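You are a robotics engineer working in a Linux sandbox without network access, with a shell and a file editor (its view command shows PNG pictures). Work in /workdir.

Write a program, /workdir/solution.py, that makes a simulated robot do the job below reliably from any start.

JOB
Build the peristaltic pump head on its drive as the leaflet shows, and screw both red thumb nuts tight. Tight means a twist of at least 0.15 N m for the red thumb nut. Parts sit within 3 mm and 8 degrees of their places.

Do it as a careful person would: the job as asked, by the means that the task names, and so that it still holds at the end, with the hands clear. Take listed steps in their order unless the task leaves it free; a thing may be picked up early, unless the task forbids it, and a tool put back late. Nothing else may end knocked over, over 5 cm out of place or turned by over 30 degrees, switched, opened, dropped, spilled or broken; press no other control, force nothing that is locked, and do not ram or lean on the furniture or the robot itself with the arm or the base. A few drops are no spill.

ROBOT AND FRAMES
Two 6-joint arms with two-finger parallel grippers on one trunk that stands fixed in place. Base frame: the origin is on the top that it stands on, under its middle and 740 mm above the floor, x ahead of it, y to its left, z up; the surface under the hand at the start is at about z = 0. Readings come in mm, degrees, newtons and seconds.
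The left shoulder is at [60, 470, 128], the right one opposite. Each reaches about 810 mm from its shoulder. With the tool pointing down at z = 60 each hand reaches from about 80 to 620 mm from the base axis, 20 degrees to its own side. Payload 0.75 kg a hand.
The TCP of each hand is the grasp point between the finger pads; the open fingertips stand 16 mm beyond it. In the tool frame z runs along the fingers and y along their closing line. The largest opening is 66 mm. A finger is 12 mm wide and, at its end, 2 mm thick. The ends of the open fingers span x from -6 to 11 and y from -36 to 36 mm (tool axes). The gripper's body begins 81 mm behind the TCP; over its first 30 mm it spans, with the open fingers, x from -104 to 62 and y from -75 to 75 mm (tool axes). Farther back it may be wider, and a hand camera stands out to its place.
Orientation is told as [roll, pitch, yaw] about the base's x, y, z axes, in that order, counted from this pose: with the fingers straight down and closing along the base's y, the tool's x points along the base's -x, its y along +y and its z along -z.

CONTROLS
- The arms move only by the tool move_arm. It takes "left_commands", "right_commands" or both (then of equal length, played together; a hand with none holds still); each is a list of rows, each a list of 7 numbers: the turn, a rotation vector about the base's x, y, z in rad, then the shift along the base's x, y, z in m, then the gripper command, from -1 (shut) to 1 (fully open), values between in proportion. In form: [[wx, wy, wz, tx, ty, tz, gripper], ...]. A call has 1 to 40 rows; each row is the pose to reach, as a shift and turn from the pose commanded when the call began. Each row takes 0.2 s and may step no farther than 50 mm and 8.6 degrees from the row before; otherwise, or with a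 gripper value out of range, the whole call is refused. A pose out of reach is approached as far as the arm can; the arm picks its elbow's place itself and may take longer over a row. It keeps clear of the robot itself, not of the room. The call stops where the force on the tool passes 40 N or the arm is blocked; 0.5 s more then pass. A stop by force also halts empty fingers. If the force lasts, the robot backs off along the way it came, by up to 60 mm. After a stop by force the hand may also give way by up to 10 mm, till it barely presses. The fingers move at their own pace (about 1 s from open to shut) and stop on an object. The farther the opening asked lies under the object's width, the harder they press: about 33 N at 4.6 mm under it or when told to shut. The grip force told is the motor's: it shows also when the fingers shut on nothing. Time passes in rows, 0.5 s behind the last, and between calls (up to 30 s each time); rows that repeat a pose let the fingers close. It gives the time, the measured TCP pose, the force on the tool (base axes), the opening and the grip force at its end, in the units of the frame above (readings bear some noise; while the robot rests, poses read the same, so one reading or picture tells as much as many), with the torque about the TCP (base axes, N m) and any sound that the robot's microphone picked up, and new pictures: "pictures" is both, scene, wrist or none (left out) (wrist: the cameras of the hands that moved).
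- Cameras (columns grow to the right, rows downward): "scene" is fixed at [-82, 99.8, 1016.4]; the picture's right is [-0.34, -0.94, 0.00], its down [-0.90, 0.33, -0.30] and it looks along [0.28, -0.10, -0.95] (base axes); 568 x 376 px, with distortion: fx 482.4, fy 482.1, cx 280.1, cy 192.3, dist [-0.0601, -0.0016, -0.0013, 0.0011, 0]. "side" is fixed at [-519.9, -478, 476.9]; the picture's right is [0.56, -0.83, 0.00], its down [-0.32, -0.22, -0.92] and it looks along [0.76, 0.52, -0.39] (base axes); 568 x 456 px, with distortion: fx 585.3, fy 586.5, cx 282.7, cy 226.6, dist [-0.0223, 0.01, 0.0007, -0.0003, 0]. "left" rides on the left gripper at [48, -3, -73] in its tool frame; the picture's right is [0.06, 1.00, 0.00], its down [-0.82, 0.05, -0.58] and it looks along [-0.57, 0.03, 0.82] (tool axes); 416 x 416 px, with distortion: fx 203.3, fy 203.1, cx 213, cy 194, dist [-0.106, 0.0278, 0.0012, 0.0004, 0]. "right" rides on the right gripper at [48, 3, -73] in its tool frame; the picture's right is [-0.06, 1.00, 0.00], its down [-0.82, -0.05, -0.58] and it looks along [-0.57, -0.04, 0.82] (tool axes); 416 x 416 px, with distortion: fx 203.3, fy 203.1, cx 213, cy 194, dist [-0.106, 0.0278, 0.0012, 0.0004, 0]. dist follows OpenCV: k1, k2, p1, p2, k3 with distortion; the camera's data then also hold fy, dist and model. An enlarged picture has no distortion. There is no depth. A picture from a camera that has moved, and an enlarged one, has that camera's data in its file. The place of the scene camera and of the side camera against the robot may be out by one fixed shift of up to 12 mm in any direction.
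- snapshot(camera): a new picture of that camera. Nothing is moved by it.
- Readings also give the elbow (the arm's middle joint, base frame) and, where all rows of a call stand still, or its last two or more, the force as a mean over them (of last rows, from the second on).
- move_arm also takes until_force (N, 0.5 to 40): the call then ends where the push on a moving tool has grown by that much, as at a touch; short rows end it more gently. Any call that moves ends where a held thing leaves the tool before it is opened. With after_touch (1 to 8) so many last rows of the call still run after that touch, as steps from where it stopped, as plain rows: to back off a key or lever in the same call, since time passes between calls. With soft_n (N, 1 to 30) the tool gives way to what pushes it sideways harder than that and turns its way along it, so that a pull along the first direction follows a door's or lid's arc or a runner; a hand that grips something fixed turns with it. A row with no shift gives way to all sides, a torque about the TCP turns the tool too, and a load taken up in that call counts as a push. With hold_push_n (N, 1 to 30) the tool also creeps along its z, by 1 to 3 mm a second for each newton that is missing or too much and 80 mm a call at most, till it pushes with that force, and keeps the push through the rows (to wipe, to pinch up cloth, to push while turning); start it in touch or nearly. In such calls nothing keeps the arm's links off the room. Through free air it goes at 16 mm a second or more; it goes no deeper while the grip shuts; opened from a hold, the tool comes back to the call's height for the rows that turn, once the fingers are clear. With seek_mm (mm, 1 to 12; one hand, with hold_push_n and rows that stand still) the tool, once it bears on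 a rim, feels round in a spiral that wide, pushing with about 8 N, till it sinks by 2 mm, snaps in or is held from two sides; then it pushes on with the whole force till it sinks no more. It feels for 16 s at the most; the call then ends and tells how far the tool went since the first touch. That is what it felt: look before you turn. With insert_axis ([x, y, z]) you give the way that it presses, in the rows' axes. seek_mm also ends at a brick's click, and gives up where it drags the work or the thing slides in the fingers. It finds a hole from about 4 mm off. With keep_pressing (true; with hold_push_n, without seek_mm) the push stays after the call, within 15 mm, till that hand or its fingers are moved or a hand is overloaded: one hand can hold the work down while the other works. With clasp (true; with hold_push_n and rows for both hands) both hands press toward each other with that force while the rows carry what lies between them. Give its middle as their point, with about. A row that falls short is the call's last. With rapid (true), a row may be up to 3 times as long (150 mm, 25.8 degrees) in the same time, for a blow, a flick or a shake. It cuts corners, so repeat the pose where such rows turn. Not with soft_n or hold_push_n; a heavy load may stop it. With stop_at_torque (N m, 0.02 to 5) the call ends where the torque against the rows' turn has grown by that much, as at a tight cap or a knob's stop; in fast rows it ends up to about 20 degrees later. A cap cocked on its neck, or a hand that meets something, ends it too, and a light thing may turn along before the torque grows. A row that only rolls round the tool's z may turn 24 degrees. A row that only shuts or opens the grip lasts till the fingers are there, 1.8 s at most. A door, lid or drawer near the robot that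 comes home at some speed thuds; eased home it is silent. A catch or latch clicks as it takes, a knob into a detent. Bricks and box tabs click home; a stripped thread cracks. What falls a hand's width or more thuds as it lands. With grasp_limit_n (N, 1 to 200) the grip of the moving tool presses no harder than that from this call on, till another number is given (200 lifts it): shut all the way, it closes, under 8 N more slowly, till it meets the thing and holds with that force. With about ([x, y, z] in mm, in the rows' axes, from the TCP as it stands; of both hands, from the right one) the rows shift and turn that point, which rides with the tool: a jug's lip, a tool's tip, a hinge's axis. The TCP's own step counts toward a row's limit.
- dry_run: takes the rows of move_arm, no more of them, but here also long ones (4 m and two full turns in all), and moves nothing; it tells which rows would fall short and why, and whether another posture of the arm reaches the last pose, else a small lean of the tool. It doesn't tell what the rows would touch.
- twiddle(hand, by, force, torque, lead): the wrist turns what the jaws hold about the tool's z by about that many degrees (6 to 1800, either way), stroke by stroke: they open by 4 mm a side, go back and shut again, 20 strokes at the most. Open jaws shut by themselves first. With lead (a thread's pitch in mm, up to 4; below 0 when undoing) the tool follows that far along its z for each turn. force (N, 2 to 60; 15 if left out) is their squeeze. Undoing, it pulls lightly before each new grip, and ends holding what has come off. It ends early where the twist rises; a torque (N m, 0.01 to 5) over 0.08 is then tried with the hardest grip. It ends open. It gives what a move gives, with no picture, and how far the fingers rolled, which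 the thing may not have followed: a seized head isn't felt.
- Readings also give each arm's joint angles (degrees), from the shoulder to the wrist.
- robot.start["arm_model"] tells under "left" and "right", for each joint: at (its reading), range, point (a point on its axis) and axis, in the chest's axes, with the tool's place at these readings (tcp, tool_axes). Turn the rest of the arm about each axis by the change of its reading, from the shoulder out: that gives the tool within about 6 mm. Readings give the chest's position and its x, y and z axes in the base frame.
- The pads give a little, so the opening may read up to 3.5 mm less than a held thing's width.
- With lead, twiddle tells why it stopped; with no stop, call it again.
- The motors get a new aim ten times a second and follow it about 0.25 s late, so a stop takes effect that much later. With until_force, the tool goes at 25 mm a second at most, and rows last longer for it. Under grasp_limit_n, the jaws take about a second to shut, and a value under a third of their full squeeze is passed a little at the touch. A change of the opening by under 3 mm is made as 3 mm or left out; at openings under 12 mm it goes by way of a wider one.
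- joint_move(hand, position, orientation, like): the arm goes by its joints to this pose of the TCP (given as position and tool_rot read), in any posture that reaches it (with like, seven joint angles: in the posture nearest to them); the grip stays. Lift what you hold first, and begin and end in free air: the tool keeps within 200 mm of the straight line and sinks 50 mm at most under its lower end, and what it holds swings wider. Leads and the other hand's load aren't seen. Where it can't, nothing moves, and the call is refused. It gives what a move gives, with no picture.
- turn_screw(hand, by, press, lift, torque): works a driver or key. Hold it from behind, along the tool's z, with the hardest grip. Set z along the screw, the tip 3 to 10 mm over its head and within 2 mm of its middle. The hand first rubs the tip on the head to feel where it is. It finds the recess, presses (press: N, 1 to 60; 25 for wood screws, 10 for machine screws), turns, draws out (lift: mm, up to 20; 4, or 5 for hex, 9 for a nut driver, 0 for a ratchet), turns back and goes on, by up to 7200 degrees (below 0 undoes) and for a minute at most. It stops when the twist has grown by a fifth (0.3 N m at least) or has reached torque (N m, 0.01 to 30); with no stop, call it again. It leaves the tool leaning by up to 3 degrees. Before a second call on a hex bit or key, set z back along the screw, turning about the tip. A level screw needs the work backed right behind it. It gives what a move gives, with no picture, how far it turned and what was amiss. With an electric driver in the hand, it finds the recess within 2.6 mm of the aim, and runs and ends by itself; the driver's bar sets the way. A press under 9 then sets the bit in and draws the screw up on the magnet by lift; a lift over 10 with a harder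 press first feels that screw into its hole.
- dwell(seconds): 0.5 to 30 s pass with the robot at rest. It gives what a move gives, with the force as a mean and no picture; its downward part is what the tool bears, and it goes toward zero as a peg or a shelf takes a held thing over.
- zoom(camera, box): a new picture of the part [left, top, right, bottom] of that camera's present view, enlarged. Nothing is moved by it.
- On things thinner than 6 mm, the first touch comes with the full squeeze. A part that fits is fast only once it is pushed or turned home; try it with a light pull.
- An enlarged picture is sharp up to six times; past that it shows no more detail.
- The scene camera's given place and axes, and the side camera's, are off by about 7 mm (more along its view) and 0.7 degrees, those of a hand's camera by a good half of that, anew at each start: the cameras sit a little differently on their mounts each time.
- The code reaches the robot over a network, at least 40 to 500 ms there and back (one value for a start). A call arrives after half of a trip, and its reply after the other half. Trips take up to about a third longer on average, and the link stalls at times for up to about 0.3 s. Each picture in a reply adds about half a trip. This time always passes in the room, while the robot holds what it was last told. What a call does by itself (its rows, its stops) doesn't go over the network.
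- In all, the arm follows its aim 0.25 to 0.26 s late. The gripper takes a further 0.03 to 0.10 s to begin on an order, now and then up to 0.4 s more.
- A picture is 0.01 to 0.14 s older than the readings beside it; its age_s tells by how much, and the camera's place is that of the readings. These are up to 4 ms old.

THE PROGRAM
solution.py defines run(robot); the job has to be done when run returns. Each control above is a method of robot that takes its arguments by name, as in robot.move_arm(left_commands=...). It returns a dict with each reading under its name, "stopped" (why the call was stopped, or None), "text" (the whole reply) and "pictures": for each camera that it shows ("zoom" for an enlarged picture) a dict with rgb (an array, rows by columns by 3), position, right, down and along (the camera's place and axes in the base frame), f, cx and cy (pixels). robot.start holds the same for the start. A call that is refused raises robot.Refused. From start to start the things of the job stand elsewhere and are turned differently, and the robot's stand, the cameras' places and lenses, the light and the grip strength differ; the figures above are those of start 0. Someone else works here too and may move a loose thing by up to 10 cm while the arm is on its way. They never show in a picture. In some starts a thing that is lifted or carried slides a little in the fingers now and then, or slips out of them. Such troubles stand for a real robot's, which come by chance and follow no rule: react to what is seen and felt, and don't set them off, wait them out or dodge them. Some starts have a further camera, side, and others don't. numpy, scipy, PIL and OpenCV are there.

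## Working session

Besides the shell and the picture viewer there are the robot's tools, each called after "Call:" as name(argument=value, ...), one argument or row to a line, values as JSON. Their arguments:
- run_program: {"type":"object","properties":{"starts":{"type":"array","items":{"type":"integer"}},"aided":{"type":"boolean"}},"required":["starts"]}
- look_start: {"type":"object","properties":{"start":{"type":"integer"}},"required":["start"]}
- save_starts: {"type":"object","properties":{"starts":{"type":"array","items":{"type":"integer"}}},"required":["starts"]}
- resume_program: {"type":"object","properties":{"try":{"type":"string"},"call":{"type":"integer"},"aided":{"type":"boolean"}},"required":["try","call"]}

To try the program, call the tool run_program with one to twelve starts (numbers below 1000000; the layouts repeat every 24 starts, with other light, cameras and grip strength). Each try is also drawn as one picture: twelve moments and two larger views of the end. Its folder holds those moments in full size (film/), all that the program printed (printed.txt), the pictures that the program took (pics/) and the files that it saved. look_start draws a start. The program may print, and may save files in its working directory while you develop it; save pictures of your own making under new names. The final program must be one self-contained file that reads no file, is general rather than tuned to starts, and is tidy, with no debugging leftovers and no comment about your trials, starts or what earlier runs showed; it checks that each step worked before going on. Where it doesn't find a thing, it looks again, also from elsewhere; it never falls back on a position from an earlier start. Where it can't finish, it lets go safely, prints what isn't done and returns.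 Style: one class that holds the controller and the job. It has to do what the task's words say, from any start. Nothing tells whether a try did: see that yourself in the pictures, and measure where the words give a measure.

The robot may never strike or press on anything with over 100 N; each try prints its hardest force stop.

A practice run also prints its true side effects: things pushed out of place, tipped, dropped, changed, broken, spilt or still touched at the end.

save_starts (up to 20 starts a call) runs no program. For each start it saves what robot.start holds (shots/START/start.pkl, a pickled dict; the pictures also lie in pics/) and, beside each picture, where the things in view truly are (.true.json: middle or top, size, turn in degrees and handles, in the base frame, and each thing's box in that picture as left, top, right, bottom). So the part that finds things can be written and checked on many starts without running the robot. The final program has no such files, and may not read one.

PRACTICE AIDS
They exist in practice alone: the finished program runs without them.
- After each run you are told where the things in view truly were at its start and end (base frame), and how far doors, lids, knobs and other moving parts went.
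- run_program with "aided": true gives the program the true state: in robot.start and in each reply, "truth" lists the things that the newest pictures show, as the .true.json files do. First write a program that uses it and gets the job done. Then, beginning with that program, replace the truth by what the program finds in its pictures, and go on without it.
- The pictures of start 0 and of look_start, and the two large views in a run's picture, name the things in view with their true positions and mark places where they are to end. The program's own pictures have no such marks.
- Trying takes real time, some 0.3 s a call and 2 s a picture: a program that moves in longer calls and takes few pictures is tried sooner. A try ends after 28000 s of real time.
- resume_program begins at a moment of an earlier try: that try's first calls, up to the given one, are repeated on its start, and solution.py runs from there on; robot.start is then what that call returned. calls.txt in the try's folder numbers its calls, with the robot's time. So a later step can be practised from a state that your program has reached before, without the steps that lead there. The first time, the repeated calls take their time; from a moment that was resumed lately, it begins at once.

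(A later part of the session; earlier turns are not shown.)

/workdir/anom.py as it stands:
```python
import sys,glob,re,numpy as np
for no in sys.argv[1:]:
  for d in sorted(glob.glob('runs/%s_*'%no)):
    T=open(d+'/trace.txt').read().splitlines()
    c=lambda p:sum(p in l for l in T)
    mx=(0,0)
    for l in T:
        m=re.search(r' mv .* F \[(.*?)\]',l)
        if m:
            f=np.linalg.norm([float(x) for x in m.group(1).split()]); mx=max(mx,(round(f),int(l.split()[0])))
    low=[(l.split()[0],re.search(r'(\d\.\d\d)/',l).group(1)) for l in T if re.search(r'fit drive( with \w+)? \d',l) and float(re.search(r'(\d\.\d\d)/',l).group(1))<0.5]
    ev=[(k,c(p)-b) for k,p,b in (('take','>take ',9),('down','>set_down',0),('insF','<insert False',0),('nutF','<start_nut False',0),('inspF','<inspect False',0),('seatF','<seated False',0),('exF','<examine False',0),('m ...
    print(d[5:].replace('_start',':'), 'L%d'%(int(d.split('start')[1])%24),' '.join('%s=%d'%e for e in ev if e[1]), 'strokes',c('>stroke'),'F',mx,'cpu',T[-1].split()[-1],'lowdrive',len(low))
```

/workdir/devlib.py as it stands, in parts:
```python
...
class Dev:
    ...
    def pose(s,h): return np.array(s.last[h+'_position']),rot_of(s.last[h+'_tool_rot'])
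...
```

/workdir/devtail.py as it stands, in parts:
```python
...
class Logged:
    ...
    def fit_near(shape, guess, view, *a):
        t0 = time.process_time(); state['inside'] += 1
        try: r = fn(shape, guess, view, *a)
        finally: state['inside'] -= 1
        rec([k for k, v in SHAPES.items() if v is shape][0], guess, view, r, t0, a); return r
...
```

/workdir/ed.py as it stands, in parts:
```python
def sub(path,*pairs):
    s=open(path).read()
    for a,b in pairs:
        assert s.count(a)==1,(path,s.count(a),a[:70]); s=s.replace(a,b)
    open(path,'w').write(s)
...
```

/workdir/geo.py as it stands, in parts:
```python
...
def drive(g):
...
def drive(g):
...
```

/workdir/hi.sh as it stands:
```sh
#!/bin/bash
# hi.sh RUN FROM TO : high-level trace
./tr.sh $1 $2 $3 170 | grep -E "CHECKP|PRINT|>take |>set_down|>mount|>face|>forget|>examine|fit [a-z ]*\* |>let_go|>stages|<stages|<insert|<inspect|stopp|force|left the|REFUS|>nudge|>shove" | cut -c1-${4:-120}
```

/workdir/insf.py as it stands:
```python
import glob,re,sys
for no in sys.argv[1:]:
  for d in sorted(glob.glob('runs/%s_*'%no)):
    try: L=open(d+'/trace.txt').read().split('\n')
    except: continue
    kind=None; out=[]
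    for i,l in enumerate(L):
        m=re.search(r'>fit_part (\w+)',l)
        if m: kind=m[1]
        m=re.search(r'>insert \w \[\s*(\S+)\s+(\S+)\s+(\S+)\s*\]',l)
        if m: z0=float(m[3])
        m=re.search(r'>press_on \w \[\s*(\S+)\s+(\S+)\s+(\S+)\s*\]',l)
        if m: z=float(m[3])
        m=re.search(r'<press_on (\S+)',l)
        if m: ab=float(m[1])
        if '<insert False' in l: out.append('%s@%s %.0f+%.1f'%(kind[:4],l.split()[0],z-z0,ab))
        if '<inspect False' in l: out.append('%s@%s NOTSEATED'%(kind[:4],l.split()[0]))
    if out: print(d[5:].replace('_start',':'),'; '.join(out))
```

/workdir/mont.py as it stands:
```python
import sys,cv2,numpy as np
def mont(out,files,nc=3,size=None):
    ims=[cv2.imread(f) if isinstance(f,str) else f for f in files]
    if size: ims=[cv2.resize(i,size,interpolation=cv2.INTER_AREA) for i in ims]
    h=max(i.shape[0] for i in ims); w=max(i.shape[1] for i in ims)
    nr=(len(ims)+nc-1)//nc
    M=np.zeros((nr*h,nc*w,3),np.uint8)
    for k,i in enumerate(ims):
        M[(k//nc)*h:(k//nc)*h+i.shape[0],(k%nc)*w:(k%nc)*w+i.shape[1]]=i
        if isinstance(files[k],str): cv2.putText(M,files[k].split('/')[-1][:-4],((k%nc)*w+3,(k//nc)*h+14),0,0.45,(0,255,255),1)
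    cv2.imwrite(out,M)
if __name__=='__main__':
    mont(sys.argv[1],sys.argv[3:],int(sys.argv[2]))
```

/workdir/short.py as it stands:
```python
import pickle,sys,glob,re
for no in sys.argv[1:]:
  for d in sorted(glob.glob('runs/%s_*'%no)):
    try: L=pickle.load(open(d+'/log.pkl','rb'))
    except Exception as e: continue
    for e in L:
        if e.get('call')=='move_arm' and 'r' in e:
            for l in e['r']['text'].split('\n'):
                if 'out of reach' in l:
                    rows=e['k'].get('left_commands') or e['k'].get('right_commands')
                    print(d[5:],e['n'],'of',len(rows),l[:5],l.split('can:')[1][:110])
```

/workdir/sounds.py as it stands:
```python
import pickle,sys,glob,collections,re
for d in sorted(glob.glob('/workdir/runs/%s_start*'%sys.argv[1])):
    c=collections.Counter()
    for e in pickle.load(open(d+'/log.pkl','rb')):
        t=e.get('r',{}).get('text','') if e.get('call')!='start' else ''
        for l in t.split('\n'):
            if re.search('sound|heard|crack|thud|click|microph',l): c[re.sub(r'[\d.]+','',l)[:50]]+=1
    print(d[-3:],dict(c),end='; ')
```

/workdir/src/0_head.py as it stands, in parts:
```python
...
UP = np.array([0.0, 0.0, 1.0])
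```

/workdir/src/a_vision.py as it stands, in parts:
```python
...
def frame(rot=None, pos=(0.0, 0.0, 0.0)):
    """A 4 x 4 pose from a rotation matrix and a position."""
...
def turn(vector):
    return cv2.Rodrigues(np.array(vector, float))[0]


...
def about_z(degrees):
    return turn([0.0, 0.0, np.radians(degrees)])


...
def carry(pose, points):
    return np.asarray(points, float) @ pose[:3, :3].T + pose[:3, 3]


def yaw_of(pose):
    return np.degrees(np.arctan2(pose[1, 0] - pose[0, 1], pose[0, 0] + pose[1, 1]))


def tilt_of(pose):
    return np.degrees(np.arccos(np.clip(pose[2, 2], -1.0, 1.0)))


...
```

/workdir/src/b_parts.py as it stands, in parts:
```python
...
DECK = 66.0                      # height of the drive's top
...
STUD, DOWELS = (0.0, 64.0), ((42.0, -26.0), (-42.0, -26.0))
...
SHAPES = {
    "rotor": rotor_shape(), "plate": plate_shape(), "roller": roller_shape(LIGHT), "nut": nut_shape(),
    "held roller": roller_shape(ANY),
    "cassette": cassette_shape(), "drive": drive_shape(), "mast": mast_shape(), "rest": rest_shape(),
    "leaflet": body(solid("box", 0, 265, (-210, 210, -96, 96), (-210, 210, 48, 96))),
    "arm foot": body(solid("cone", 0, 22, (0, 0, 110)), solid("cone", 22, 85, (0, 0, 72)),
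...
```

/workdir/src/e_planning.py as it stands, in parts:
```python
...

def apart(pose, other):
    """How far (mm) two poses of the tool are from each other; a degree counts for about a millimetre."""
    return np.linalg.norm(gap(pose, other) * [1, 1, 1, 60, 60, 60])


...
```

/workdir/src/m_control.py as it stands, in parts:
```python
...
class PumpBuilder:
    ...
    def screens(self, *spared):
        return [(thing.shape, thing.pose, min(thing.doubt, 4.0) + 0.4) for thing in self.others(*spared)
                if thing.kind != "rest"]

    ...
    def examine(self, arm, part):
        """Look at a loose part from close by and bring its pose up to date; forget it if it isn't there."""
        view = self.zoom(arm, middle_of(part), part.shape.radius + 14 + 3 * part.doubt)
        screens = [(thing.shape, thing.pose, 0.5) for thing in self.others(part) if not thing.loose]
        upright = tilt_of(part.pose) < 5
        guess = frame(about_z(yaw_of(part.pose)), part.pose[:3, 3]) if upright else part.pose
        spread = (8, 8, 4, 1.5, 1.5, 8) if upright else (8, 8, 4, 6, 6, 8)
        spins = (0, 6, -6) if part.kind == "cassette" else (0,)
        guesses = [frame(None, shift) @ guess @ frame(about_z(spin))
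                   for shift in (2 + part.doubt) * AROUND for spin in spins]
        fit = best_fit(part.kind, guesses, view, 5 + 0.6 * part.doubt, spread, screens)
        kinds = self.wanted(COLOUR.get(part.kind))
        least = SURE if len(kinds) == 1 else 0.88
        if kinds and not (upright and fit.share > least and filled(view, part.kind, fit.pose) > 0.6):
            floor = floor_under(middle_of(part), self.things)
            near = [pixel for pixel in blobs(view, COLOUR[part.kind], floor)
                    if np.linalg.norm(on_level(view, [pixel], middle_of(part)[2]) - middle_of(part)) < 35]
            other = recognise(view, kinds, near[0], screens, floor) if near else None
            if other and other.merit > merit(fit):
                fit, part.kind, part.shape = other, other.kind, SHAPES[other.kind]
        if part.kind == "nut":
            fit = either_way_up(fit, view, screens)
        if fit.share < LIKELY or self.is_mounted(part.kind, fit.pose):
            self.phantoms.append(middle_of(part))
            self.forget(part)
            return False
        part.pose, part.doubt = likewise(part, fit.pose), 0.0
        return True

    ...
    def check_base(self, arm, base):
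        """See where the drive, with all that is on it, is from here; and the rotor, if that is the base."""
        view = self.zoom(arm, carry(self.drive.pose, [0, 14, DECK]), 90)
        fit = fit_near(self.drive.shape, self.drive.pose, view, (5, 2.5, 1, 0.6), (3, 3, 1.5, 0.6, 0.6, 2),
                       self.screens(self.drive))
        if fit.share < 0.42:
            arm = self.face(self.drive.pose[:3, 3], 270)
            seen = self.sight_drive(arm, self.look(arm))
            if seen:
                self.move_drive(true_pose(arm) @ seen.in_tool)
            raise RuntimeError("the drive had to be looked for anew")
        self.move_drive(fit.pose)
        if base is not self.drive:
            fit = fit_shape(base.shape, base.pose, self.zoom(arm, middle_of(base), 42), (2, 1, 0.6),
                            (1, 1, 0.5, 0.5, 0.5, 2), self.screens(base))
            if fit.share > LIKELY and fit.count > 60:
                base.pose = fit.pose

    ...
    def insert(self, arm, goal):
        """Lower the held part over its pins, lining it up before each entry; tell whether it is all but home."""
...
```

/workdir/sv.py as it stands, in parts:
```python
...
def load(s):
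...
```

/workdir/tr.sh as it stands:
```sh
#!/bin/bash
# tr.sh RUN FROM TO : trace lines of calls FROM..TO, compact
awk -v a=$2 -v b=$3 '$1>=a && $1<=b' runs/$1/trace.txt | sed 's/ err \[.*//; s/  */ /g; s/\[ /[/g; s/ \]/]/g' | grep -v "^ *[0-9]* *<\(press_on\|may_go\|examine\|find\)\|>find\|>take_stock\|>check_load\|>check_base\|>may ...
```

```bash
cd /workdir && cat lib.py | head -20; cat > lev.py <<'E'
from lib import *
import glob,pickle,sys
rows=[]
for d in sorted(glob.glob('runs/05[12]_*')):
    L=pickle.load(open(d+'/log.pkl','rb'))
    F=[e for e in L if e['call']=='note' and e['tag']=='fit']
    for kind,part,pts in (('drive with plate','cassette',[(*STUD,DECK+30),(*DOWELS[0],DECK+14),(*DOWELS[1],DECK+14)]),):
        idx=[i for i,e in enumerate(F) if e['kind']==kind]
        if not idx: continue
        e=F[idx[-1]]
        after=[f for f in F[idx[-1]+1:idx[-1]+12] if f['kind']==part and f['n']>e['n']]
        if not after: continue
        ref=max(after,key=lambda f:f['share']*f['good'].sum())['pose']@frame(None,(0,0,-DECK))
        view=SimpleNamespace(rgb=e['rgb'].astype(np.float32),**e['view'])
        g=e['guess']; lev=frame(about_z(yaw_of(g)),carry(g,[0,0,DECK])-DECK*UP)
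        out=[]
        for guess,s in ((g,.6),(lev,.6),(lev,.35),(lev,.2)):
            f=fit_near(SHAPES[kind],guess,view,e['args'][0],(3,3,1.5,s,s,2),*e['args'][2:])
            dd=carry(f.pose,pts)-carry(ref,pts)
            out.append((f.share,np.linalg.norm(dd[:,:2],axis=1).max(),np.ptp(dd[:,2]),dd[:,2].mean(),tilt_of(f.pose)))
        rows.append(out); print(d[-3:],' | '.join('%.2f xy%.1f dz%.1f z%+.1f t%.1f'%o for o in out))
print(np.sqrt(np.mean(np.square(rows),0)).round(2))
E
OMP_NUM_THREADS=1 python3 lev.py
```

```text
import glob,pickle,time,sys
for _f in sorted(glob.glob('/workdir/src/*.py')): exec(compile(open(_f).read(),_f,'exec'))
from mont import mont
np.set_printoptions(precision=2,suppress=True,linewidth=200)
def draw(view,fit,k=2,base=None):
    im=cv2.resize(view.rgb[...,::-1].astype(np.uint8),None,fx=k,fy=k,interpolation=cv2.INTER_CUBIC) if base is None else base
    for m in [fit.match] if fit.match else []:
        if m.view is not view: continue
        u=project(view,carry(fit.pose,m.points)); ms=misses(m,fit.pose)
        for p,e,w in zip(u,ms,m.weight):
            c=(0,255,0) if abs(e)<m.slack and w>0.25 else (0,0,255)
            cv2.circle(im,(int(round((p[0]+.5)*k*4-2)),int(round((p[1]+.5)*k*4-2))),4,c,-1,cv2.LINE_AA,2)
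    return im
360 0.82 xy0.9 dz1.5 z+0.0 t1.1 | 0.82 xy1.5 dz0.4 z+0.1 t0.3 | 0.82 xy1.6 dz0.3 z+0.2 t0.2 | 0.80 xy1.7 dz0.3 z+0.2 t0.1
361 0.70 xy0.8 dz1.3 z-0.2 t0.9 | 0.69 xy0.6 dz0.9 z-0.2 t0.7 | 0.69 xy1.1 dz0.2 z-0.3 t0.2 | 0.65 xy0.8 dz0.1 z-0.4 t0.1
362 0.71 xy1.3 dz1.4 z-0.9 t0.9 | 0.69 xy1.3 dz0.6 z-0.2 t0.4 | 0.70 xy1.3 dz0.4 z-0.1 t0.3 | 0.67 xy1.2 dz0.3 z-0.0 t0.2
363 0.66 xy0.7 dz0.8 z-0.8 t0.2 | 0.65 xy0.7 dz0.8 z-0.8 t0.2 | 0.65 xy0.7 dz0.8 z-0.8 t0.1 | 0.66 xy0.6 dz0.8 z-0.8 t0.1
364 0.82 xy0.5 dz1.1 z-0.4 t0.4 | 0.80 xy0.4 dz0.8 z-0.4 t0.3 | 0.78 xy0.4 dz0.7 z-0.4 t0.2 | 0.77 xy0.4 dz0.5 z-0.4 t0.1
365 0.68 xy0.3 dz0.9 z+0.8 t1.0 | 0.68 xy0.2 dz0.5 z+0.7 t0.2 | 0.68 xy0.3 dz0.6 z+0.6 t0.1 | 0.68 xy0.3 dz0.6 z+0.6 t0.1
366 0.84 xy0.6 dz0.2 z-0.5 t0.2 | 0.84 xy0.6 dz0.3 z-0.5 t0.1 | 0.83 xy0.6 dz0.4 z-0.5 t0.1 | 0.81 xy0.6 dz0.4 z-0.4 t0.0
367 0.99 xy0.6 dz0.7 z-0.4 t0.3 | 0.99 xy0.6 dz0.5 z-0.3 t0.2 | 0.96 xy0.7 dz0.6 z-0.3 t0.1 | 0.97 xy0.7 dz0.6 z-0.3 t0.0
368 0.66 xy0.7 dz0.4 z-0.5 t0.5 | 0.64 xy0.7 dz0.5 z-0.4 t0.3 | 0.67 xy0.7 dz0.5 z-0.2 t0.1 | 0.66 xy0.7 dz0.6 z-0.2 t0.1
369 0.72 xy1.4 dz1.8 z-0.4 t1.1 | 0.78 xy0.7 dz0.6 z-0.0 t0.4 | 0.72 xy0.9 dz0.4 z-0.0 t0.2 | 0.70 xy1.0 dz0.3 z+0.0 t0.1
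370 0.69 xy1.2 dz0.3 z-0.6 t0.2 | 0.67 xy1.1 dz0.4 z-0.5 t0.2 | 0.66 xy1.2 dz0.4 z-0.5 t0.2 | 0.67 xy1.2 dz0.4 z-0.5 t0.1
371 0.67 xy0.5 dz0.8 z-1.0 t0.3 | 0.67 xy0.5 dz0.8 z-1.0 t0.3 | 0.67 xy0.5 dz1.0 z-0.9 t0.2 | 0.65 xy0.5 dz1.1 z-0.9 t0.1
372 0.73 xy0.5 dz0.6 z-0.2 t0.2 | 0.72 xy0.5 dz0.8 z-0.3 t0.1 | 0.74 xy0.5 dz0.7 z-0.3 t0.1 | 0.74 xy0.5 dz0.7 z-0.2 t0.0
373 0.77 xy0.2 dz0.0 z+0.8 t0.2 | 0.76 xy0.3 dz0.2 z+0.8 t0.3 | 0.75 xy0.3 dz0.2 z+0.8 t0.1 | 0.75 xy0.3 dz0.2 z+0.8 t0.1
374 0.77 xy1.1 dz0.3 z-0.5 t0.3 | 0.77 xy1.1 dz0.3 z-0.5 t0.2 | 0.80 xy1.0 dz0.1 z-0.5 t0.1 | 0.76 xy0.9 dz0.1 z-0.5 t0.0
375 0.74 xy0.8 dz1.1 z-0.5 t0.4 | 0.81 xy0.7 dz0.8 z-0.6 t0.3 | 0.78 xy0.7 dz0.8 z-0.6 t0.3 | 0.77 xy0.7 dz0.7 z-0.6 t0.1
376 0.74 xy0.3 dz0.8 z-1.0 t0.4 | 0.76 xy0.2 dz0.9 z-1.0 t0.2 | 0.77 xy0.2 dz0.9 z-1.0 t0.1 | 0.77 xy0.2 dz0.8 z-1.0 t0.1
377 0.83 xy1.0 dz0.9 z+0.8 t0.7 | 0.78 xy0.6 dz0.3 z+0.9 t0.1 | 0.79 xy0.5 dz0.4 z+1.0 t0.2 | 0.80 xy0.6 dz0.4 z+1.0 t0.1
378 0.74 xy0.7 dz1.8 z-0.6 t0.2 | 0.74 xy0.6 dz1.8 z-0.5 t0.2 | 0.74 xy0.6 dz1.8 z-0.6 t0.1 | 0.74 xy0.6 dz1.7 z-0.6 t0.1
379 1.00 xy0.1 dz0.2 z-0.2 t0.4 | 0.99 xy0.3 dz0.4 z-0.2 t0.1 | 0.97 xy0.4 dz0.5 z-0.2 t0.0 | 0.97 xy0.4 dz0.5 z-0.2 t0.0
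380 0.78 xy0.8 dz2.5 z+1.4 t1.6 | 0.87 xy0.8 dz0.4 z-0.1 t0.1 | 0.88 xy0.9 dz0.3 z-0.1 t0.1 | 0.87 xy0.9 dz0.3 z-0.1 t0.0
381 0.76 xy0.6 dz0.6 z-0.3 t0.6 | 0.76 xy0.5 dz0.5 z-0.3 t0.4 | 0.76 xy0.3 dz0.4 z-0.3 t0.3 | 0.74 xy0.2 dz0.5 z-0.2 t0.2
382 0.81 xy1.2 dz0.8 z-0.8 t0.8 | 0.96 xy1.1 dz0.6 z-0.8 t0.3 | 0.90 xy1.1 dz0.7 z-0.9 t0.1 | 0.85 xy1.1 dz0.8 z-0.9 t0.0
383 0.69 xy0.7 dz0.4 z-0.1 t1.0 | 0.68 xy0.6 dz0.2 z-0.0 t0.8 | 0.66 xy0.6 dz0.3 z+0.0 t0.6 | 0.66 xy0.4 dz0.9 z+0.1 t0.2
[[0.77 0.8  1.06 0.65 0.69]
 [0.78 0.77 0.69 0.55 0.32]
 [0.77 0.79 0.66 0.55 0.2 ]
 [0.76 0.78 0.67 0.55 0.1 ]]
```

```bash
cd /workdir && grep -n "^def tilt_of" -A4 src/a_vision.py; grep -n "^UP\|^def yaw_of\|^def about_z" src/*.py; cat > /tmp/e.py <<'E'
import sys; sys.path.insert(0,'/workdir')
from ed import *
sub('src/e_planning.py',
('''def apart(pose, other):''','''def levelled(pose, height):
    """A pose that is set level about the point at some height on its axis."""
    return frame(about_z(yaw_of(pose)), carry(pose, [0, 0, height]) - height * UP)


def apart(pose, other):'''))
sub('src/m_control.py',
('''frame(about_z(yaw_of(part.pose)), part.pose[:3, 3]) if upright''','''levelled(part.pose, 0.0) if upright'''),
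('''        fit = fit_near(self.drive.shape, self.drive.pose, view, (5, 2.5, 1, 0.6), (3, 3, 1.5, 0.6, 0.6, 2),
                       self.screens(self.drive))''','''        fit = fit_near(self.drive.shape, levelled(self.drive.pose, DECK), view, (5, 2.5, 1, 0.6),
                       (3, 3, 1.5, 0.6, 0.6, 2), self.screens(self.drive))'''))
E
python3 /tmp/e.py; ./build.sh devtail.py; python3 -c "
from lib import *
print(levelled(frame(turn([0.02,0,0.5]),(1,2,3)),66.))"
```

```text
36:def tilt_of(pose):
37-    return np.degrees(np.arccos(np.clip(pose[2, 2], -1.0, 1.0)))
38-
39-
40-def wrap(angle, period=360.0):
src/0_head.py:13:UP = np.array([0.0, 0.0, 1.0])
src/a_vision.py:20:def about_z(degrees):
src/a_vision.py:32:def yaw_of(pose):
2109 solution.py
[[ 0.88 -0.48  0.    1.32]
 [ 0.48  0.88  0.    0.73]
 [ 0.    0.    1.    2.99]
 [ 0.    0.    0.    1.  ]]
```

Call:
run_program(
  starts=[404,406,407,386,388,389,392,394,400,401,403,387],
)

```text
start 404: the program ran to its end; ended at 937 s after 590 calls; force stops 0; side effects: none; picture: runs/055_start404/film.png
truly, at the start (base frame, mm): pump drive middle [268.0, 38.0, 58.0], turned -175.0 degrees; rotor middle [32.0, -186.0, 16.0], turned 127.0 degrees; rotor plate middle [311.0, -203.0, 22.0], turned -80.0 degrees; roller middle [148.0, -313.0, 10.0], turned 83.0 degrees; roller middle [82.0, -286.0, 10.0], turned 167.0 degrees; roller middle [121.0, -27.0, 10.0], turned -12.0 degrees; roller middle [209.0, -278.0, 10.0], turned -146.0 degrees; tube cassette middle [277.0, 236.0, 13.0], turned -90.0 degrees; red thumb nut middle [73.0, -2.0, 7.0], turned 0.0 degrees; red thumb nut middle [168.0, 156.0, 7.0], turned 119.0 degrees; rotor rest middle [304.0, -160.0, 9.0], turned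 -80.0 degrees; pump head leaflet middle [491.0, 80.0, 133.0], turned -86.0 degrees
truly, at the end (base frame, mm): pump drive middle [268.0, 38.0, 58.0], turned -175.0 degrees; rotor middle [267.0, 52.0, 85.0], turned 7.0 degrees; rotor plate middle [268.0, 52.0, 99.0], turned -83.0 degrees; roller middle [288.0, 54.0, 85.0], turned -118.0 degrees; roller middle [270.0, 32.0, 85.0], turned -37.0 degrees; roller middle [265.0, 73.0, 85.0], turned -47.0 degrees; roller middle [247.0, 50.0, 85.0], turned 10.0 degrees; tube cassette middle [269.0, 38.0, 79.0], turned -175.0 degrees; red thumb nut middle [273.0, -12.0, 99.0], turned 127.0 degrees; red thumb nut middle [267.0, 52.0, 110.0], turned 123.0 degrees; rotor rest middle [304.0, -160.0, 9.0], turned -80.0 degrees
done 9

start 406: the program ran to its end; ended at 1121 s after 641 calls; force stops 0; side effects: none; picture: runs/055_start406/film.png
truly, at the start (base frame, mm): pump drive middle [149.0, 96.0, 58.0], turned -170.0 degrees; rotor middle [58.0, -312.0, 29.0], turned -8.0 degrees; rotor plate middle [260.0, -217.0, 22.0], turned -84.0 degrees; roller middle [122.0, 222.0, 10.0], turned -120.0 degrees; roller middle [164.0, -73.0, 10.0], turned 23.0 degrees; roller middle [65.0, -293.0, 10.0], turned -175.0 degrees; roller middle [300.0, 19.0, 10.0], turned 66.0 degrees; tube cassette middle [240.0, 284.0, 13.0], turned -104.0 degrees; red thumb nut middle [294.0, 115.0, 7.0], turned 3.0 degrees; red thumb nut middle [112.0, -62.0, 7.0], turned 130.0 degrees; pump head leaflet middle [436.0, 51.0, 133.0], turned -87.0 degrees; rotor rest middle [255.0, -173.0, 9.0], turned -84.0 degrees
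truly, at the end (base frame, mm): pump drive middle [149.0, 96.0, 58.0], turned -170.0 degrees; rotor middle [147.0, 110.0, 85.0], turned -170.0 degrees; rotor plate middle [147.0, 110.0, 99.0], turned -171.0 degrees; roller middle [167.0, 113.0, 85.0], turned 11.0 degrees; roller middle [126.0, 106.0, 85.0], turned 33.0 degrees; roller middle [143.0, 130.0, 85.0], turned -13.0 degrees; roller middle [150.0, 89.0, 85.0], turned 108.0 degrees; tube cassette middle [150.0, 96.0, 79.0], turned -170.0 degrees; red thumb nut middle [158.0, 46.0, 99.0], turned 59.0 degrees; red thumb nut middle [147.0, 110.0, 110.0], turned 50.0 degrees; rotor rest middle [255.0, -173.0, 9.0], turned -84.0 degrees; pump head leaflet middle [436.0, 51.0, 133.0], turned -87.0 degrees
done 9

start 407: the program ran to its end; ended at 960 s after 586 calls; force stops 0; side effects: none; picture: runs/055_start407/film.png
truly, at the start (base frame, mm): pump drive middle [216.0, -50.0, 58.0], turned -122.0 degrees; rotor middle [61.0, -330.0, 29.0], turned 57.0 degrees; rotor plate middle [208.0, -302.0, 22.0], turned -89.0 degrees; roller middle [65.0, 69.0, 10.0], turned 175.0 degrees; roller middle [72.0, -170.0, 10.0], turned -99.0 degrees; roller middle [280.0, -437.0, 10.0], turned -10.0 degrees; tube cassette middle [266.0, 155.0, 13.0], turned 80.0 degrees; red thumb nut middle [77.0, 148.0, 7.0], turned -138.0 degrees; red thumb nut middle [107.0, 355.0, 7.0], turned 32.0 degrees; rotor rest middle [207.0, -258.0, 9.0], turned -89.0 degrees; pump head leaflet middle [478.0, -82.0, 133.0], turned -86.0 degrees
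truly, at the end (base frame, mm): pump drive middle [217.0, -53.0, 58.0], turned -124.0 degrees; rotor middle [205.0, -45.0, 85.0], turned -33.0 degrees; rotor plate middle [205.0, -45.0, 99.0], turned -123.0 degrees; roller middle [188.0, -34.0, 85.0], turned -39.0 degrees; roller middle [217.0, -28.0, 85.0], turned -132.0 degrees; roller middle [194.0, -63.0, 85.0], turned -56.0 degrees; tube cassette middle [217.0, -53.0, 79.0], turned -124.0 degrees; red thumb nut middle [205.0, -45.0, 110.0], turned 101.0 degrees; red thumb nut middle [259.0, -81.0, 99.0], turned 166.0 degrees; rotor rest middle [207.0, -258.0, 9.0], turned -89.0 degrees
done 9

start 386: the program ran to its end; ended at 761 s after 477 calls; force stops 0; side effects: none; picture: runs/055_start386/film.png
truly, at the start (base frame, mm): pump drive middle [149.0, -66.0, 58.0], turned 94.0 degrees; rotor middle [2.0, 128.0, 16.0], turned 111.0 degrees; rotor plate middle [236.0, 229.0, 22.0], turned 93.0 degrees; roller middle [280.0, -106.0, 10.0], turned -178.0 degrees; roller middle [127.0, 70.0, 10.0], turned 13.0 degrees; roller middle [86.0, 260.0, 10.0], turned 160.0 degrees; roller middle [198.0, 353.0, 10.0], turned -91.0 degrees; tube cassette middle [30.0, -284.0, 13.0], turned 116.0 degrees; red thumb nut middle [318.0, -155.0, 7.0], turned -72.0 degrees; red thumb nut middle [210.0, -340.0, 7.0], turned 115.0 degrees; rotor rest middle [238.0, 186.0, 9.0], turned 93.0 degrees
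truly, at the end (base frame, mm): pump drive middle [149.0, -66.0, 58.0], turned 93.0 degrees; rotor middle [164.0, -65.0, 85.0], turned 93.0 degrees; rotor plate middle [164.0, -65.0, 99.0], turned 94.0 degrees; roller middle [162.0, -44.0, 85.0], turned -115.0 degrees; roller middle [165.0, -86.0, 85.0], turned -72.0 degrees; roller middle [184.0, -64.0, 85.0], turned -45.0 degrees; roller middle [142.0, -67.0, 85.0], turned 93.0 degrees; tube cassette middle [150.0, -66.0, 79.0], turned 93.0 degrees; red thumb nut middle [99.0, -69.0, 99.0], turned 60.0 degrees; red thumb nut middle [163.0, -66.0, 110.0], turned -134.0 degrees; rotor rest middle [238.0, 186.0, 9.0], turned 93.0 degrees
done 9

start 388: the program ran to its end; ended at 927 s after 539 calls; force stops 0; side effects: none; picture: runs/055_start388/film.png
truly, at the start (base frame, mm): pump drive middle [276.0, 93.0, 58.0], turned 1.0 degrees; rotor middle [122.0, -23.0, 24.0], turned -95.0 degrees; rotor plate middle [285.0, -185.0, 22.0], turned -69.0 degrees; roller middle [65.0, -89.0, 10.0], turned 81.0 degrees; roller middle [74.0, -284.0, 10.0], turned 18.0 degrees; roller middle [48.0, -230.0, 10.0], turned -175.0 degrees; roller middle [216.0, -317.0, 10.0], turned 16.0 degrees; tube cassette middle [53.0, 228.0, 13.0], turned 22.0 degrees; red thumb nut middle [158.0, 194.0, 7.0], turned 145.0 degrees; red thumb nut middle [153.0, -18.0, 7.0], turned -81.0 degrees; pump head leaflet middle [476.0, -40.0, 133.0], turned -89.0 degrees; rotor rest middle [269.0, -144.0, 9.0], turned -69.0 degrees
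truly, at the end (base frame, mm): pump drive middle [276.0, 93.0, 58.0], turned 2.0 degrees; rotor middle [277.0, 80.0, 85.0], turned -179.0 degrees; rotor plate middle [277.0, 80.0, 99.0], turned -89.0 degrees; roller middle [277.0, 59.0, 85.0], turned -170.0 degrees; roller middle [298.0, 80.0, 85.0], turned 47.0 degrees; roller middle [256.0, 79.0, 85.0], turned -69.0 degrees; roller middle [276.0, 101.0, 85.0], turned -166.0 degrees; tube cassette middle [276.0, 93.0, 79.0], turned 2.0 degrees; red thumb nut middle [275.0, 143.0, 99.0], turned 107.0 degrees; red thumb nut middle [276.0, 79.0, 110.0], turned 58.0 degrees; rotor rest middle [269.0, -144.0, 9.0], turned -69.0 degrees
done 9

start 389: the program ran to its end; ended at 923 s after 519 calls; force stops 0; side effects: none; picture: runs/055_start389/film.png
truly, at the start (base frame, mm): pump drive middle [196.0, 77.0, 58.0], turned 177.0 degrees; rotor middle [1.0, -192.0, 16.0], turned 23.0 degrees; rotor plate middle [287.0, -247.0, 22.0], turned -85.0 degrees; roller middle [-20.0, 192.0, 10.0], turned 155.0 degrees; roller middle [71.0, 173.0, 10.0], turned -21.0 degrees; roller middle [188.0, -277.0, 10.0], turned -111.0 degrees; roller middle [268.0, -55.0, 10.0], turned -142.0 degrees; tube cassette middle [134.0, 273.0, 13.0], turned 16.0 degrees; red thumb nut middle [-2.0, 337.0, 7.0], turned -153.0 degrees; red thumb nut middle [6.0, 142.0, 7.0], turned 68.0 degrees; pump head leaflet middle [497.0, 19.0, 133.0], turned -92.0 degrees; rotor rest middle [283.0, -204.0, 9.0], turned -85.0 degrees
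truly, at the end (base frame, mm): pump drive middle [196.0, 77.0, 58.0], turned 177.0 degrees; rotor middle [197.0, 91.0, 85.0], turned -93.0 degrees; rotor plate middle [197.0, 91.0, 99.0], turned 87.0 degrees; roller middle [196.0, 70.0, 85.0], turned -132.0 degrees; roller middle [218.0, 90.0, 85.0], turned 38.0 degrees; roller middle [198.0, 112.0, 85.0], turned -153.0 degrees; roller middle [176.0, 92.0, 85.0], turned 36.0 degrees; tube cassette middle [196.0, 77.0, 79.0], turned 177.0 degrees; red thumb nut middle [197.0, 91.0, 110.0], turned -48.0 degrees; red thumb nut middle [193.0, 27.0, 99.0], turned 6.0 degrees; rotor rest middle [283.0, -204.0, 9.0], turned -85.0 degrees
done 9

start 392: the program ran to its end; ended at 819 s after 477 calls; force stops 0; side effects: none; picture: runs/055_start392/film.png
truly, at the start (base frame, mm): pump drive middle [225.0, 49.0, 58.0], turned -9.0 degrees; rotor middle [129.0, -98.0, 25.0], turned 28.0 degrees; rotor plate middle [183.0, -194.0, 22.0], turned -84.0 degrees; roller middle [37.0, -108.0, 10.0], turned 14.0 degrees; roller middle [326.0, -281.0, 10.0], turned 90.0 degrees; roller middle [97.0, -318.0, 10.0], turned 171.0 degrees; roller middle [277.0, -243.0, 10.0], turned -168.0 degrees; tube cassette middle [105.0, 238.0, 13.0], turned -174.0 degrees; red thumb nut middle [20.0, 141.0, 7.0], turned 86.0 degrees; red thumb nut middle [191.0, 229.0, 7.0], turned -144.0 degrees
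truly, at the end (base frame, mm): pump drive middle [225.0, 49.0, 58.0], turned -9.0 degrees; rotor middle [223.0, 35.0, 85.0], turned 84.0 degrees; rotor plate middle [222.0, 35.0, 99.0], turned 84.0 degrees; roller middle [220.0, 14.0, 85.0], turned 21.0 degrees; roller middle [244.0, 33.0, 85.0], turned -100.0 degrees; roller middle [225.0, 56.0, 85.0], turned 74.0 degrees; roller middle [202.0, 37.0, 85.0], turned -9.0 degrees; tube cassette middle [224.0, 48.0, 79.0], turned -9.0 degrees; red thumb nut middle [222.0, 35.0, 110.0], turned -10.0 degrees; red thumb nut middle [232.0, 98.0, 99.0], turned 154.0 degrees; rotor rest middle [178.0, -151.0, 9.0], turned -84.0 degrees; pump head leaflet middle [425.0, 42.0, 133.0], turned -90.0 degrees
done 9

start 394: the program ran to its end; ended at 768 s after 508 calls; force stops 0; side effects: none; picture: runs/055_start394/film.png
truly, at the start (base frame, mm): pump drive middle [223.0, 10.0, 58.0], turned -103.0 degrees; rotor middle [251.0, -346.0, 25.0], turned 170.0 degrees; rotor plate middle [173.0, -223.0, 22.0], turned -90.0 degrees; roller middle [286.0, -349.0, 10.0], turned -43.0 degrees; roller middle [35.0, -267.0, 10.0], turned -26.0 degrees; roller middle [115.0, -325.0, 10.0], turned 44.0 degrees; roller middle [4.0, -105.0, 10.0], turned 86.0 degrees; tube cassette middle [100.0, 218.0, 13.0], turned 87.0 degrees; red thumb nut middle [250.0, 193.0, 7.0], turned 175.0 degrees; red thumb nut middle [6.0, 125.0, 7.0], turned -179.0 degrees; pump head leaflet middle [462.0, 25.0, 133.0], turned -100.0 degrees; rotor rest middle [173.0, -179.0, 9.0], turned -90.0 degrees
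truly, at the end (base frame, mm): pump drive middle [224.0, 12.0, 58.0], turned -102.0 degrees; rotor middle [211.0, 15.0, 85.0], turned -102.0 degrees; rotor plate middle [211.0, 15.0, 99.0], turned -12.0 degrees; roller middle [215.0, 36.0, 85.0], turned -27.0 degrees; roller middle [231.0, 11.0, 85.0], turned 173.0 degrees; roller middle [207.0, -5.0, 85.0], turned 61.0 degrees; roller middle [190.0, 20.0, 85.0], turned -165.0 degrees; tube cassette middle [224.0, 13.0, 79.0], turned -102.0 degrees; red thumb nut middle [273.0, 2.0, 99.0], turned 64.0 degrees; red thumb nut middle [210.0, 15.0, 110.0], turned 124.0 degrees; rotor rest middle [173.0, -179.0, 9.0], turned -90.0 degrees
done 9

start 400: the program ran to its end; ended at 900 s after 525 calls; force stops 0; side effects: none; picture: runs/055_start400/film.png
truly, at the start (base frame, mm): pump drive middle [235.0, 24.0, 58.0], turned -179.0 degrees; rotor middle [51.0, -260.0, 16.0], turned -49.0 degrees; rotor plate middle [218.0, -225.0, 22.0], turned -109.0 degrees; roller middle [1.0, -138.0, 10.0], turned -121.0 degrees; roller middle [6.0, 162.0, 10.0], turned -62.0 degrees; roller middle [120.0, 22.0, 10.0], turned -19.0 degrees; roller middle [58.0, -95.0, 10.0], turned -17.0 degrees; tube cassette middle [194.0, 219.0, 13.0], turned 151.0 degrees; red thumb nut middle [294.0, 396.0, 7.0], turned -59.0 degrees; red thumb nut middle [29.0, 220.0, 7.0], turned 94.0 degrees; pump head leaflet middle [443.0, -10.0, 133.0], turned -90.0 degrees; rotor rest middle [232.0, -183.0, 9.0], turned -109.0 degrees
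truly, at the end (base frame, mm): pump drive middle [235.0, 24.0, 58.0], turned -179.0 degrees; rotor middle [235.0, 39.0, 85.0], turned -179.0 degrees; rotor plate middle [235.0, 39.0, 99.0], turned -179.0 degrees; roller middle [255.0, 39.0, 85.0], turned -161.0 degrees; roller middle [234.0, 59.0, 85.0], turned -120.0 degrees; roller middle [214.0, 38.0, 85.0], turned 178.0 degrees; roller middle [235.0, 18.0, 85.0], turned 88.0 degrees; tube cassette middle [235.0, 25.0, 79.0], turned -179.0 degrees; red thumb nut middle [236.0, -26.0, 99.0], turned -172.0 degrees; red thumb nut middle [235.0, 38.0, 110.0], turned 154.0 degrees; rotor rest middle [232.0, -183.0, 9.0], turned -109.0 degrees
done 9

start 401: the program ran to its end; ended at 907 s after 544 calls; force stops 0; side effects: none; picture: runs/055_start401/film.png
truly, at the start (base frame, mm): pump drive middle [234.0, 60.0, 58.0], turned 88.0 degrees; rotor middle [24.0, -229.0, 16.0], turned 144.0 degrees; rotor plate middle [177.0, -230.0, 22.0], turned -83.0 degrees; roller middle [250.0, -73.0, 10.0], turned 94.0 degrees; roller middle [35.0, -306.0, 10.0], turned 54.0 degrees; roller middle [73.0, 87.0, 10.0], turned 149.0 degrees; roller middle [120.0, -39.0, 10.0], turned 123.0 degrees; tube cassette middle [102.0, 230.0, 13.0], turned 95.0 degrees; red thumb nut middle [254.0, 240.0, 7.0], turned -43.0 degrees; red thumb nut middle [212.0, 305.0, 7.0], turned -179.0 degrees; pump head leaflet middle [441.0, 24.0, 133.0], turned -93.0 degrees; rotor rest middle [172.0, -187.0, 9.0], turned -83.0 degrees
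truly, at the end (base frame, mm): pump drive middle [233.0, 62.0, 58.0], turned 86.0 degrees; rotor middle [247.0, 61.0, 85.0], turned 87.0 degrees; rotor plate middle [247.0, 62.0, 99.0], turned -93.0 degrees; roller middle [248.0, 83.0, 85.0], turned -176.0 degrees; roller middle [246.0, 40.0, 85.0], turned 52.0 degrees; roller middle [226.0, 63.0, 85.0], turned 103.0 degrees; tube cassette middle [234.0, 62.0, 79.0], turned 87.0 degrees; red thumb nut middle [183.0, 65.0, 99.0], turned -26.0 degrees; red thumb nut middle [247.0, 61.0, 110.0], turned 130.0 degrees; rotor rest middle [172.0, -187.0, 9.0], turned -83.0 degrees
done 9

start 403: the program ran to its end; ended at 931 s after 623 calls; force stops 0; side effects: none; picture: runs/055_start403/film.png
truly, at the start (base frame, mm): pump drive middle [147.0, 50.0, 58.0], turned -86.0 degrees; rotor middle [12.0, -282.0, 16.0], turned 24.0 degrees; rotor plate middle [98.0, -215.0, 22.0], turned -94.0 degrees; roller middle [-61.0, -57.0, 10.0], turned 7.0 degrees; roller middle [268.0, 58.0, 10.0], turned 86.0 degrees; roller middle [247.0, -62.0, 10.0], turned 127.0 degrees; roller middle [28.0, 100.0, 10.0], turned 80.0 degrees; tube cassette middle [181.0, 297.0, 13.0], turned -72.0 degrees; red thumb nut middle [207.0, 187.0, 7.0], turned 31.0 degrees; red thumb nut middle [-18.0, 127.0, 7.0], turned 154.0 degrees; pump head leaflet middle [430.0, 112.0, 133.0], turned -80.0 degrees; rotor rest middle [101.0, -172.0, 9.0], turned -94.0 degrees
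truly, at the end (base frame, mm): pump drive middle [147.0, 51.0, 58.0], turned -85.0 degrees; rotor middle [133.0, 50.0, 85.0], turned -174.0 degrees; rotor plate middle [133.0, 51.0, 99.0], turned -174.0 degrees; roller middle [131.0, 71.0, 85.0], turned -77.0 degrees; roller middle [154.0, 52.0, 85.0], turned -23.0 degrees; tube cassette middle [146.0, 51.0, 79.0], turned -85.0 degrees; red thumb nut middle [133.0, 50.0, 110.0], turned 5.0 degrees; red thumb nut middle [197.0, 55.0, 99.0], turned 130.0 degrees; rotor rest middle [101.0, -172.0, 9.0], turned -94.0 degrees; pump head leaflet middle [430.0, 112.0, 133.0], turned -80.0 degrees
no free way for the left hand
done 9

start 387: the program ran to its end; ended at 1000 s after 567 calls; force stops 0; side effects: none; picture: runs/055_start387/film.png
truly, at the start (base frame, mm): pump drive middle [190.0, -8.0, 58.0], turned -91.0 degrees; rotor middle [-39.0, -278.0, 16.0], turned -98.0 degrees; rotor plate middle [204.0, -237.0, 22.0], turned -105.0 degrees; roller middle [-82.0, -62.0, 10.0], turned 116.0 degrees; roller middle [119.0, -237.0, 10.0], turned -113.0 degrees; roller middle [16.0, -77.0, 10.0], turned 163.0 degrees; roller middle [98.0, -279.0, 10.0], turned -123.0 degrees; tube cassette middle [147.0, 216.0, 13.0], turned 133.0 degrees; red thumb nut middle [78.0, -2.0, 7.0], turned -156.0 degrees; red thumb nut middle [-54.0, 141.0, 7.0], turned 25.0 degrees; rotor rest middle [215.0, -195.0, 9.0], turned -105.0 degrees; pump head leaflet middle [451.0, -56.0, 133.0], turned -86.0 degrees
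truly, at the end (base frame, mm): pump drive middle [190.0, -8.0, 58.0], turned -90.0 degrees; rotor middle [176.0, -8.0, 85.0], turned -91.0 degrees; rotor plate middle [175.0, -8.0, 99.0], turned -1.0 degrees; roller middle [175.0, -29.0, 85.0], turned 99.0 degrees; roller middle [155.0, -8.0, 85.0], turned 140.0 degrees; roller middle [196.0, -8.0, 85.0], turned -120.0 degrees; roller middle [176.0, 13.0, 85.0], turned -156.0 degrees; tube cassette middle [189.0, -7.0, 79.0], turned -90.0 degrees; red thumb nut middle [176.0, -8.0, 110.0], turned -84.0 degrees; red thumb nut middle [240.0, -8.0, 99.0], turned -151.0 degrees; rotor rest middle [215.0, -195.0, 9.0], turned -105.0 degrees; pump head leaflet middle [451.0, -56.0, 133.0], turned -86.0 degrees
done 9
```

```bash
cd /workdir; rm -rf backup/src_ctx12; cp -r src backup/src_ctx12; python3 anom.py 055; python3 insf.py 055; python3 short.py 055; python3 sounds.py 055; echo; ./hi.sh 055_start403 0 400 | grep -B3 -A6 "no free" | cut -c1-130;  ./hi.sh 052_start379 0 400 | grep -B3 -A6 "no free" | cut -c1-130
```

```text
055:386 L2  strokes 15 F (16, 57) cpu 114 lowdrive 0
055:387 L3 seatF=1 face=1 go=17 strokes 15 F (16, 145) cpu 146 lowdrive 0
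055:388 L4 take=2 down=2 face=3 go=4 strokes 14 F (15, 530) cpu 391 lowdrive 0
055:389 L5 take=6 down=3 exF=1 mayF=2 strokes 14 F (13, 512) cpu 326 lowdrive 0
055:392 L8 take=1 down=1 face=1 go=3 strokes 14 F (17, 58) cpu 271 lowdrive 0
055:394 L10 face=3 go=4 strokes 14 F (16, 493) cpu 98 lowdrive 0
055:400 L16 take=2 mayF=2 strokes 15 F (15, 496) cpu 130 lowdrive 0
055:401 L17 take=3 down=1 nutF=2 exF=1 face=1 go=2 strokes 14 F (15, 17) cpu 232 lowdrive 0
055:403 L19 take=3 exF=1 face=1 go=1 print=1 strokes 22 F (17, 343) cpu 211 lowdrive 0
055:404 L20 take=4 down=3 exF=2 face=2 go=2 strokes 15 F (15, 513) cpu 328 lowdrive 0
055:406 L22 take=1 down=1 face=2 go=4 strokes 26 F (14, 113) cpu 325 lowdrive 0
055:407 L23 take=1 down=1 face=1 go=15 strokes 14 F (15, 353) cpu 155 lowdrive 0
055_start386 241 of 27 right  row 24 (row 24: the arm would meet the robot's body; short by 7.0 mm and 0.0 degrees)
055_start407 440 of 4 left   row 2 (row 2: the arm would meet the robot's body; short by 4.0 mm and 0.0 degrees)
386 {}; 387 {}; 388 {}; 389 {}; 392 {}; 394 {}; 400 {}; 401 {}; 403 {}; 404 {}; 406 {}; 407 {}; 
170 >examine R roller[-62. -55.2 -2.2]
171 fit roller* 0.96/121 at [-58.4 -60.1 -1.3] yaw -0.0 tilt 0.3 d [3.5 -4.8 0.9 -0.3 -0.1 -0.]
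172 >take roller[-58.4 -60.1 -1.3] .
174 PRINT no free way for the left hand 
174 >take roller[-58.4 -60.1 -1.3] .
177 >examine L roller[-58.4 -60.1 -1.3]
178 fit roller* 0.99/121 at [-57.4 -57.1 -3.] yaw 0.1 tilt 0.6 d [1.1 3. -1.8 0.6 0.1 0.1]
179 fit roller* 0.00/0 at [-147.7 -113.7 0.] yaw 0.0 tilt 0.0 d [0. 0. 0. 0. 0. 0.]
179 fit roller* 0.00/0 at [-148.6 -105.1 7.6] yaw 0.0 tilt 90.0 d [0. 0. 0. 0. 0. 0.]
179 fit roller* 0.30/17 at [-120.1 -181.9 -0.6] yaw 0.0 tilt 0.2 d [-0.9 0.7 -0.6 0.1 0.1 0.]
182 <inspect True
182 CHECKPOINT 182
182 >take roller[-60.6 -56. -1.] .
184 PRINT no free way for the left hand 
184 >take roller[-60.6 -56. -1.] .
186 >examine L roller[-60.6 -56. -1.]
187 fit roller* 0.93/114 at [-58.9 -56.9 -2.5] yaw 0.1 tilt 0.6 d [1.7 -0.9 -1.5 0.6 0.2 0.1]
188 fit roller* 0.00/0 at [-165.2 -121.1 0.] yaw 0.0 tilt 0.0 d [0. 0. 0. 0. 0. 0.]
188 fit roller* 0.00/0 at [-166.4 -112.7 7.6] yaw 0.0 tilt 90.0 d [0. 0. 0. 0. 0. 0.]
188 fit roller* 0.00/0 at [-181.9 -146.1 0.] yaw 0.0 tilt 0.0 d [0. 0. 0. 0. 0. 0.]
```

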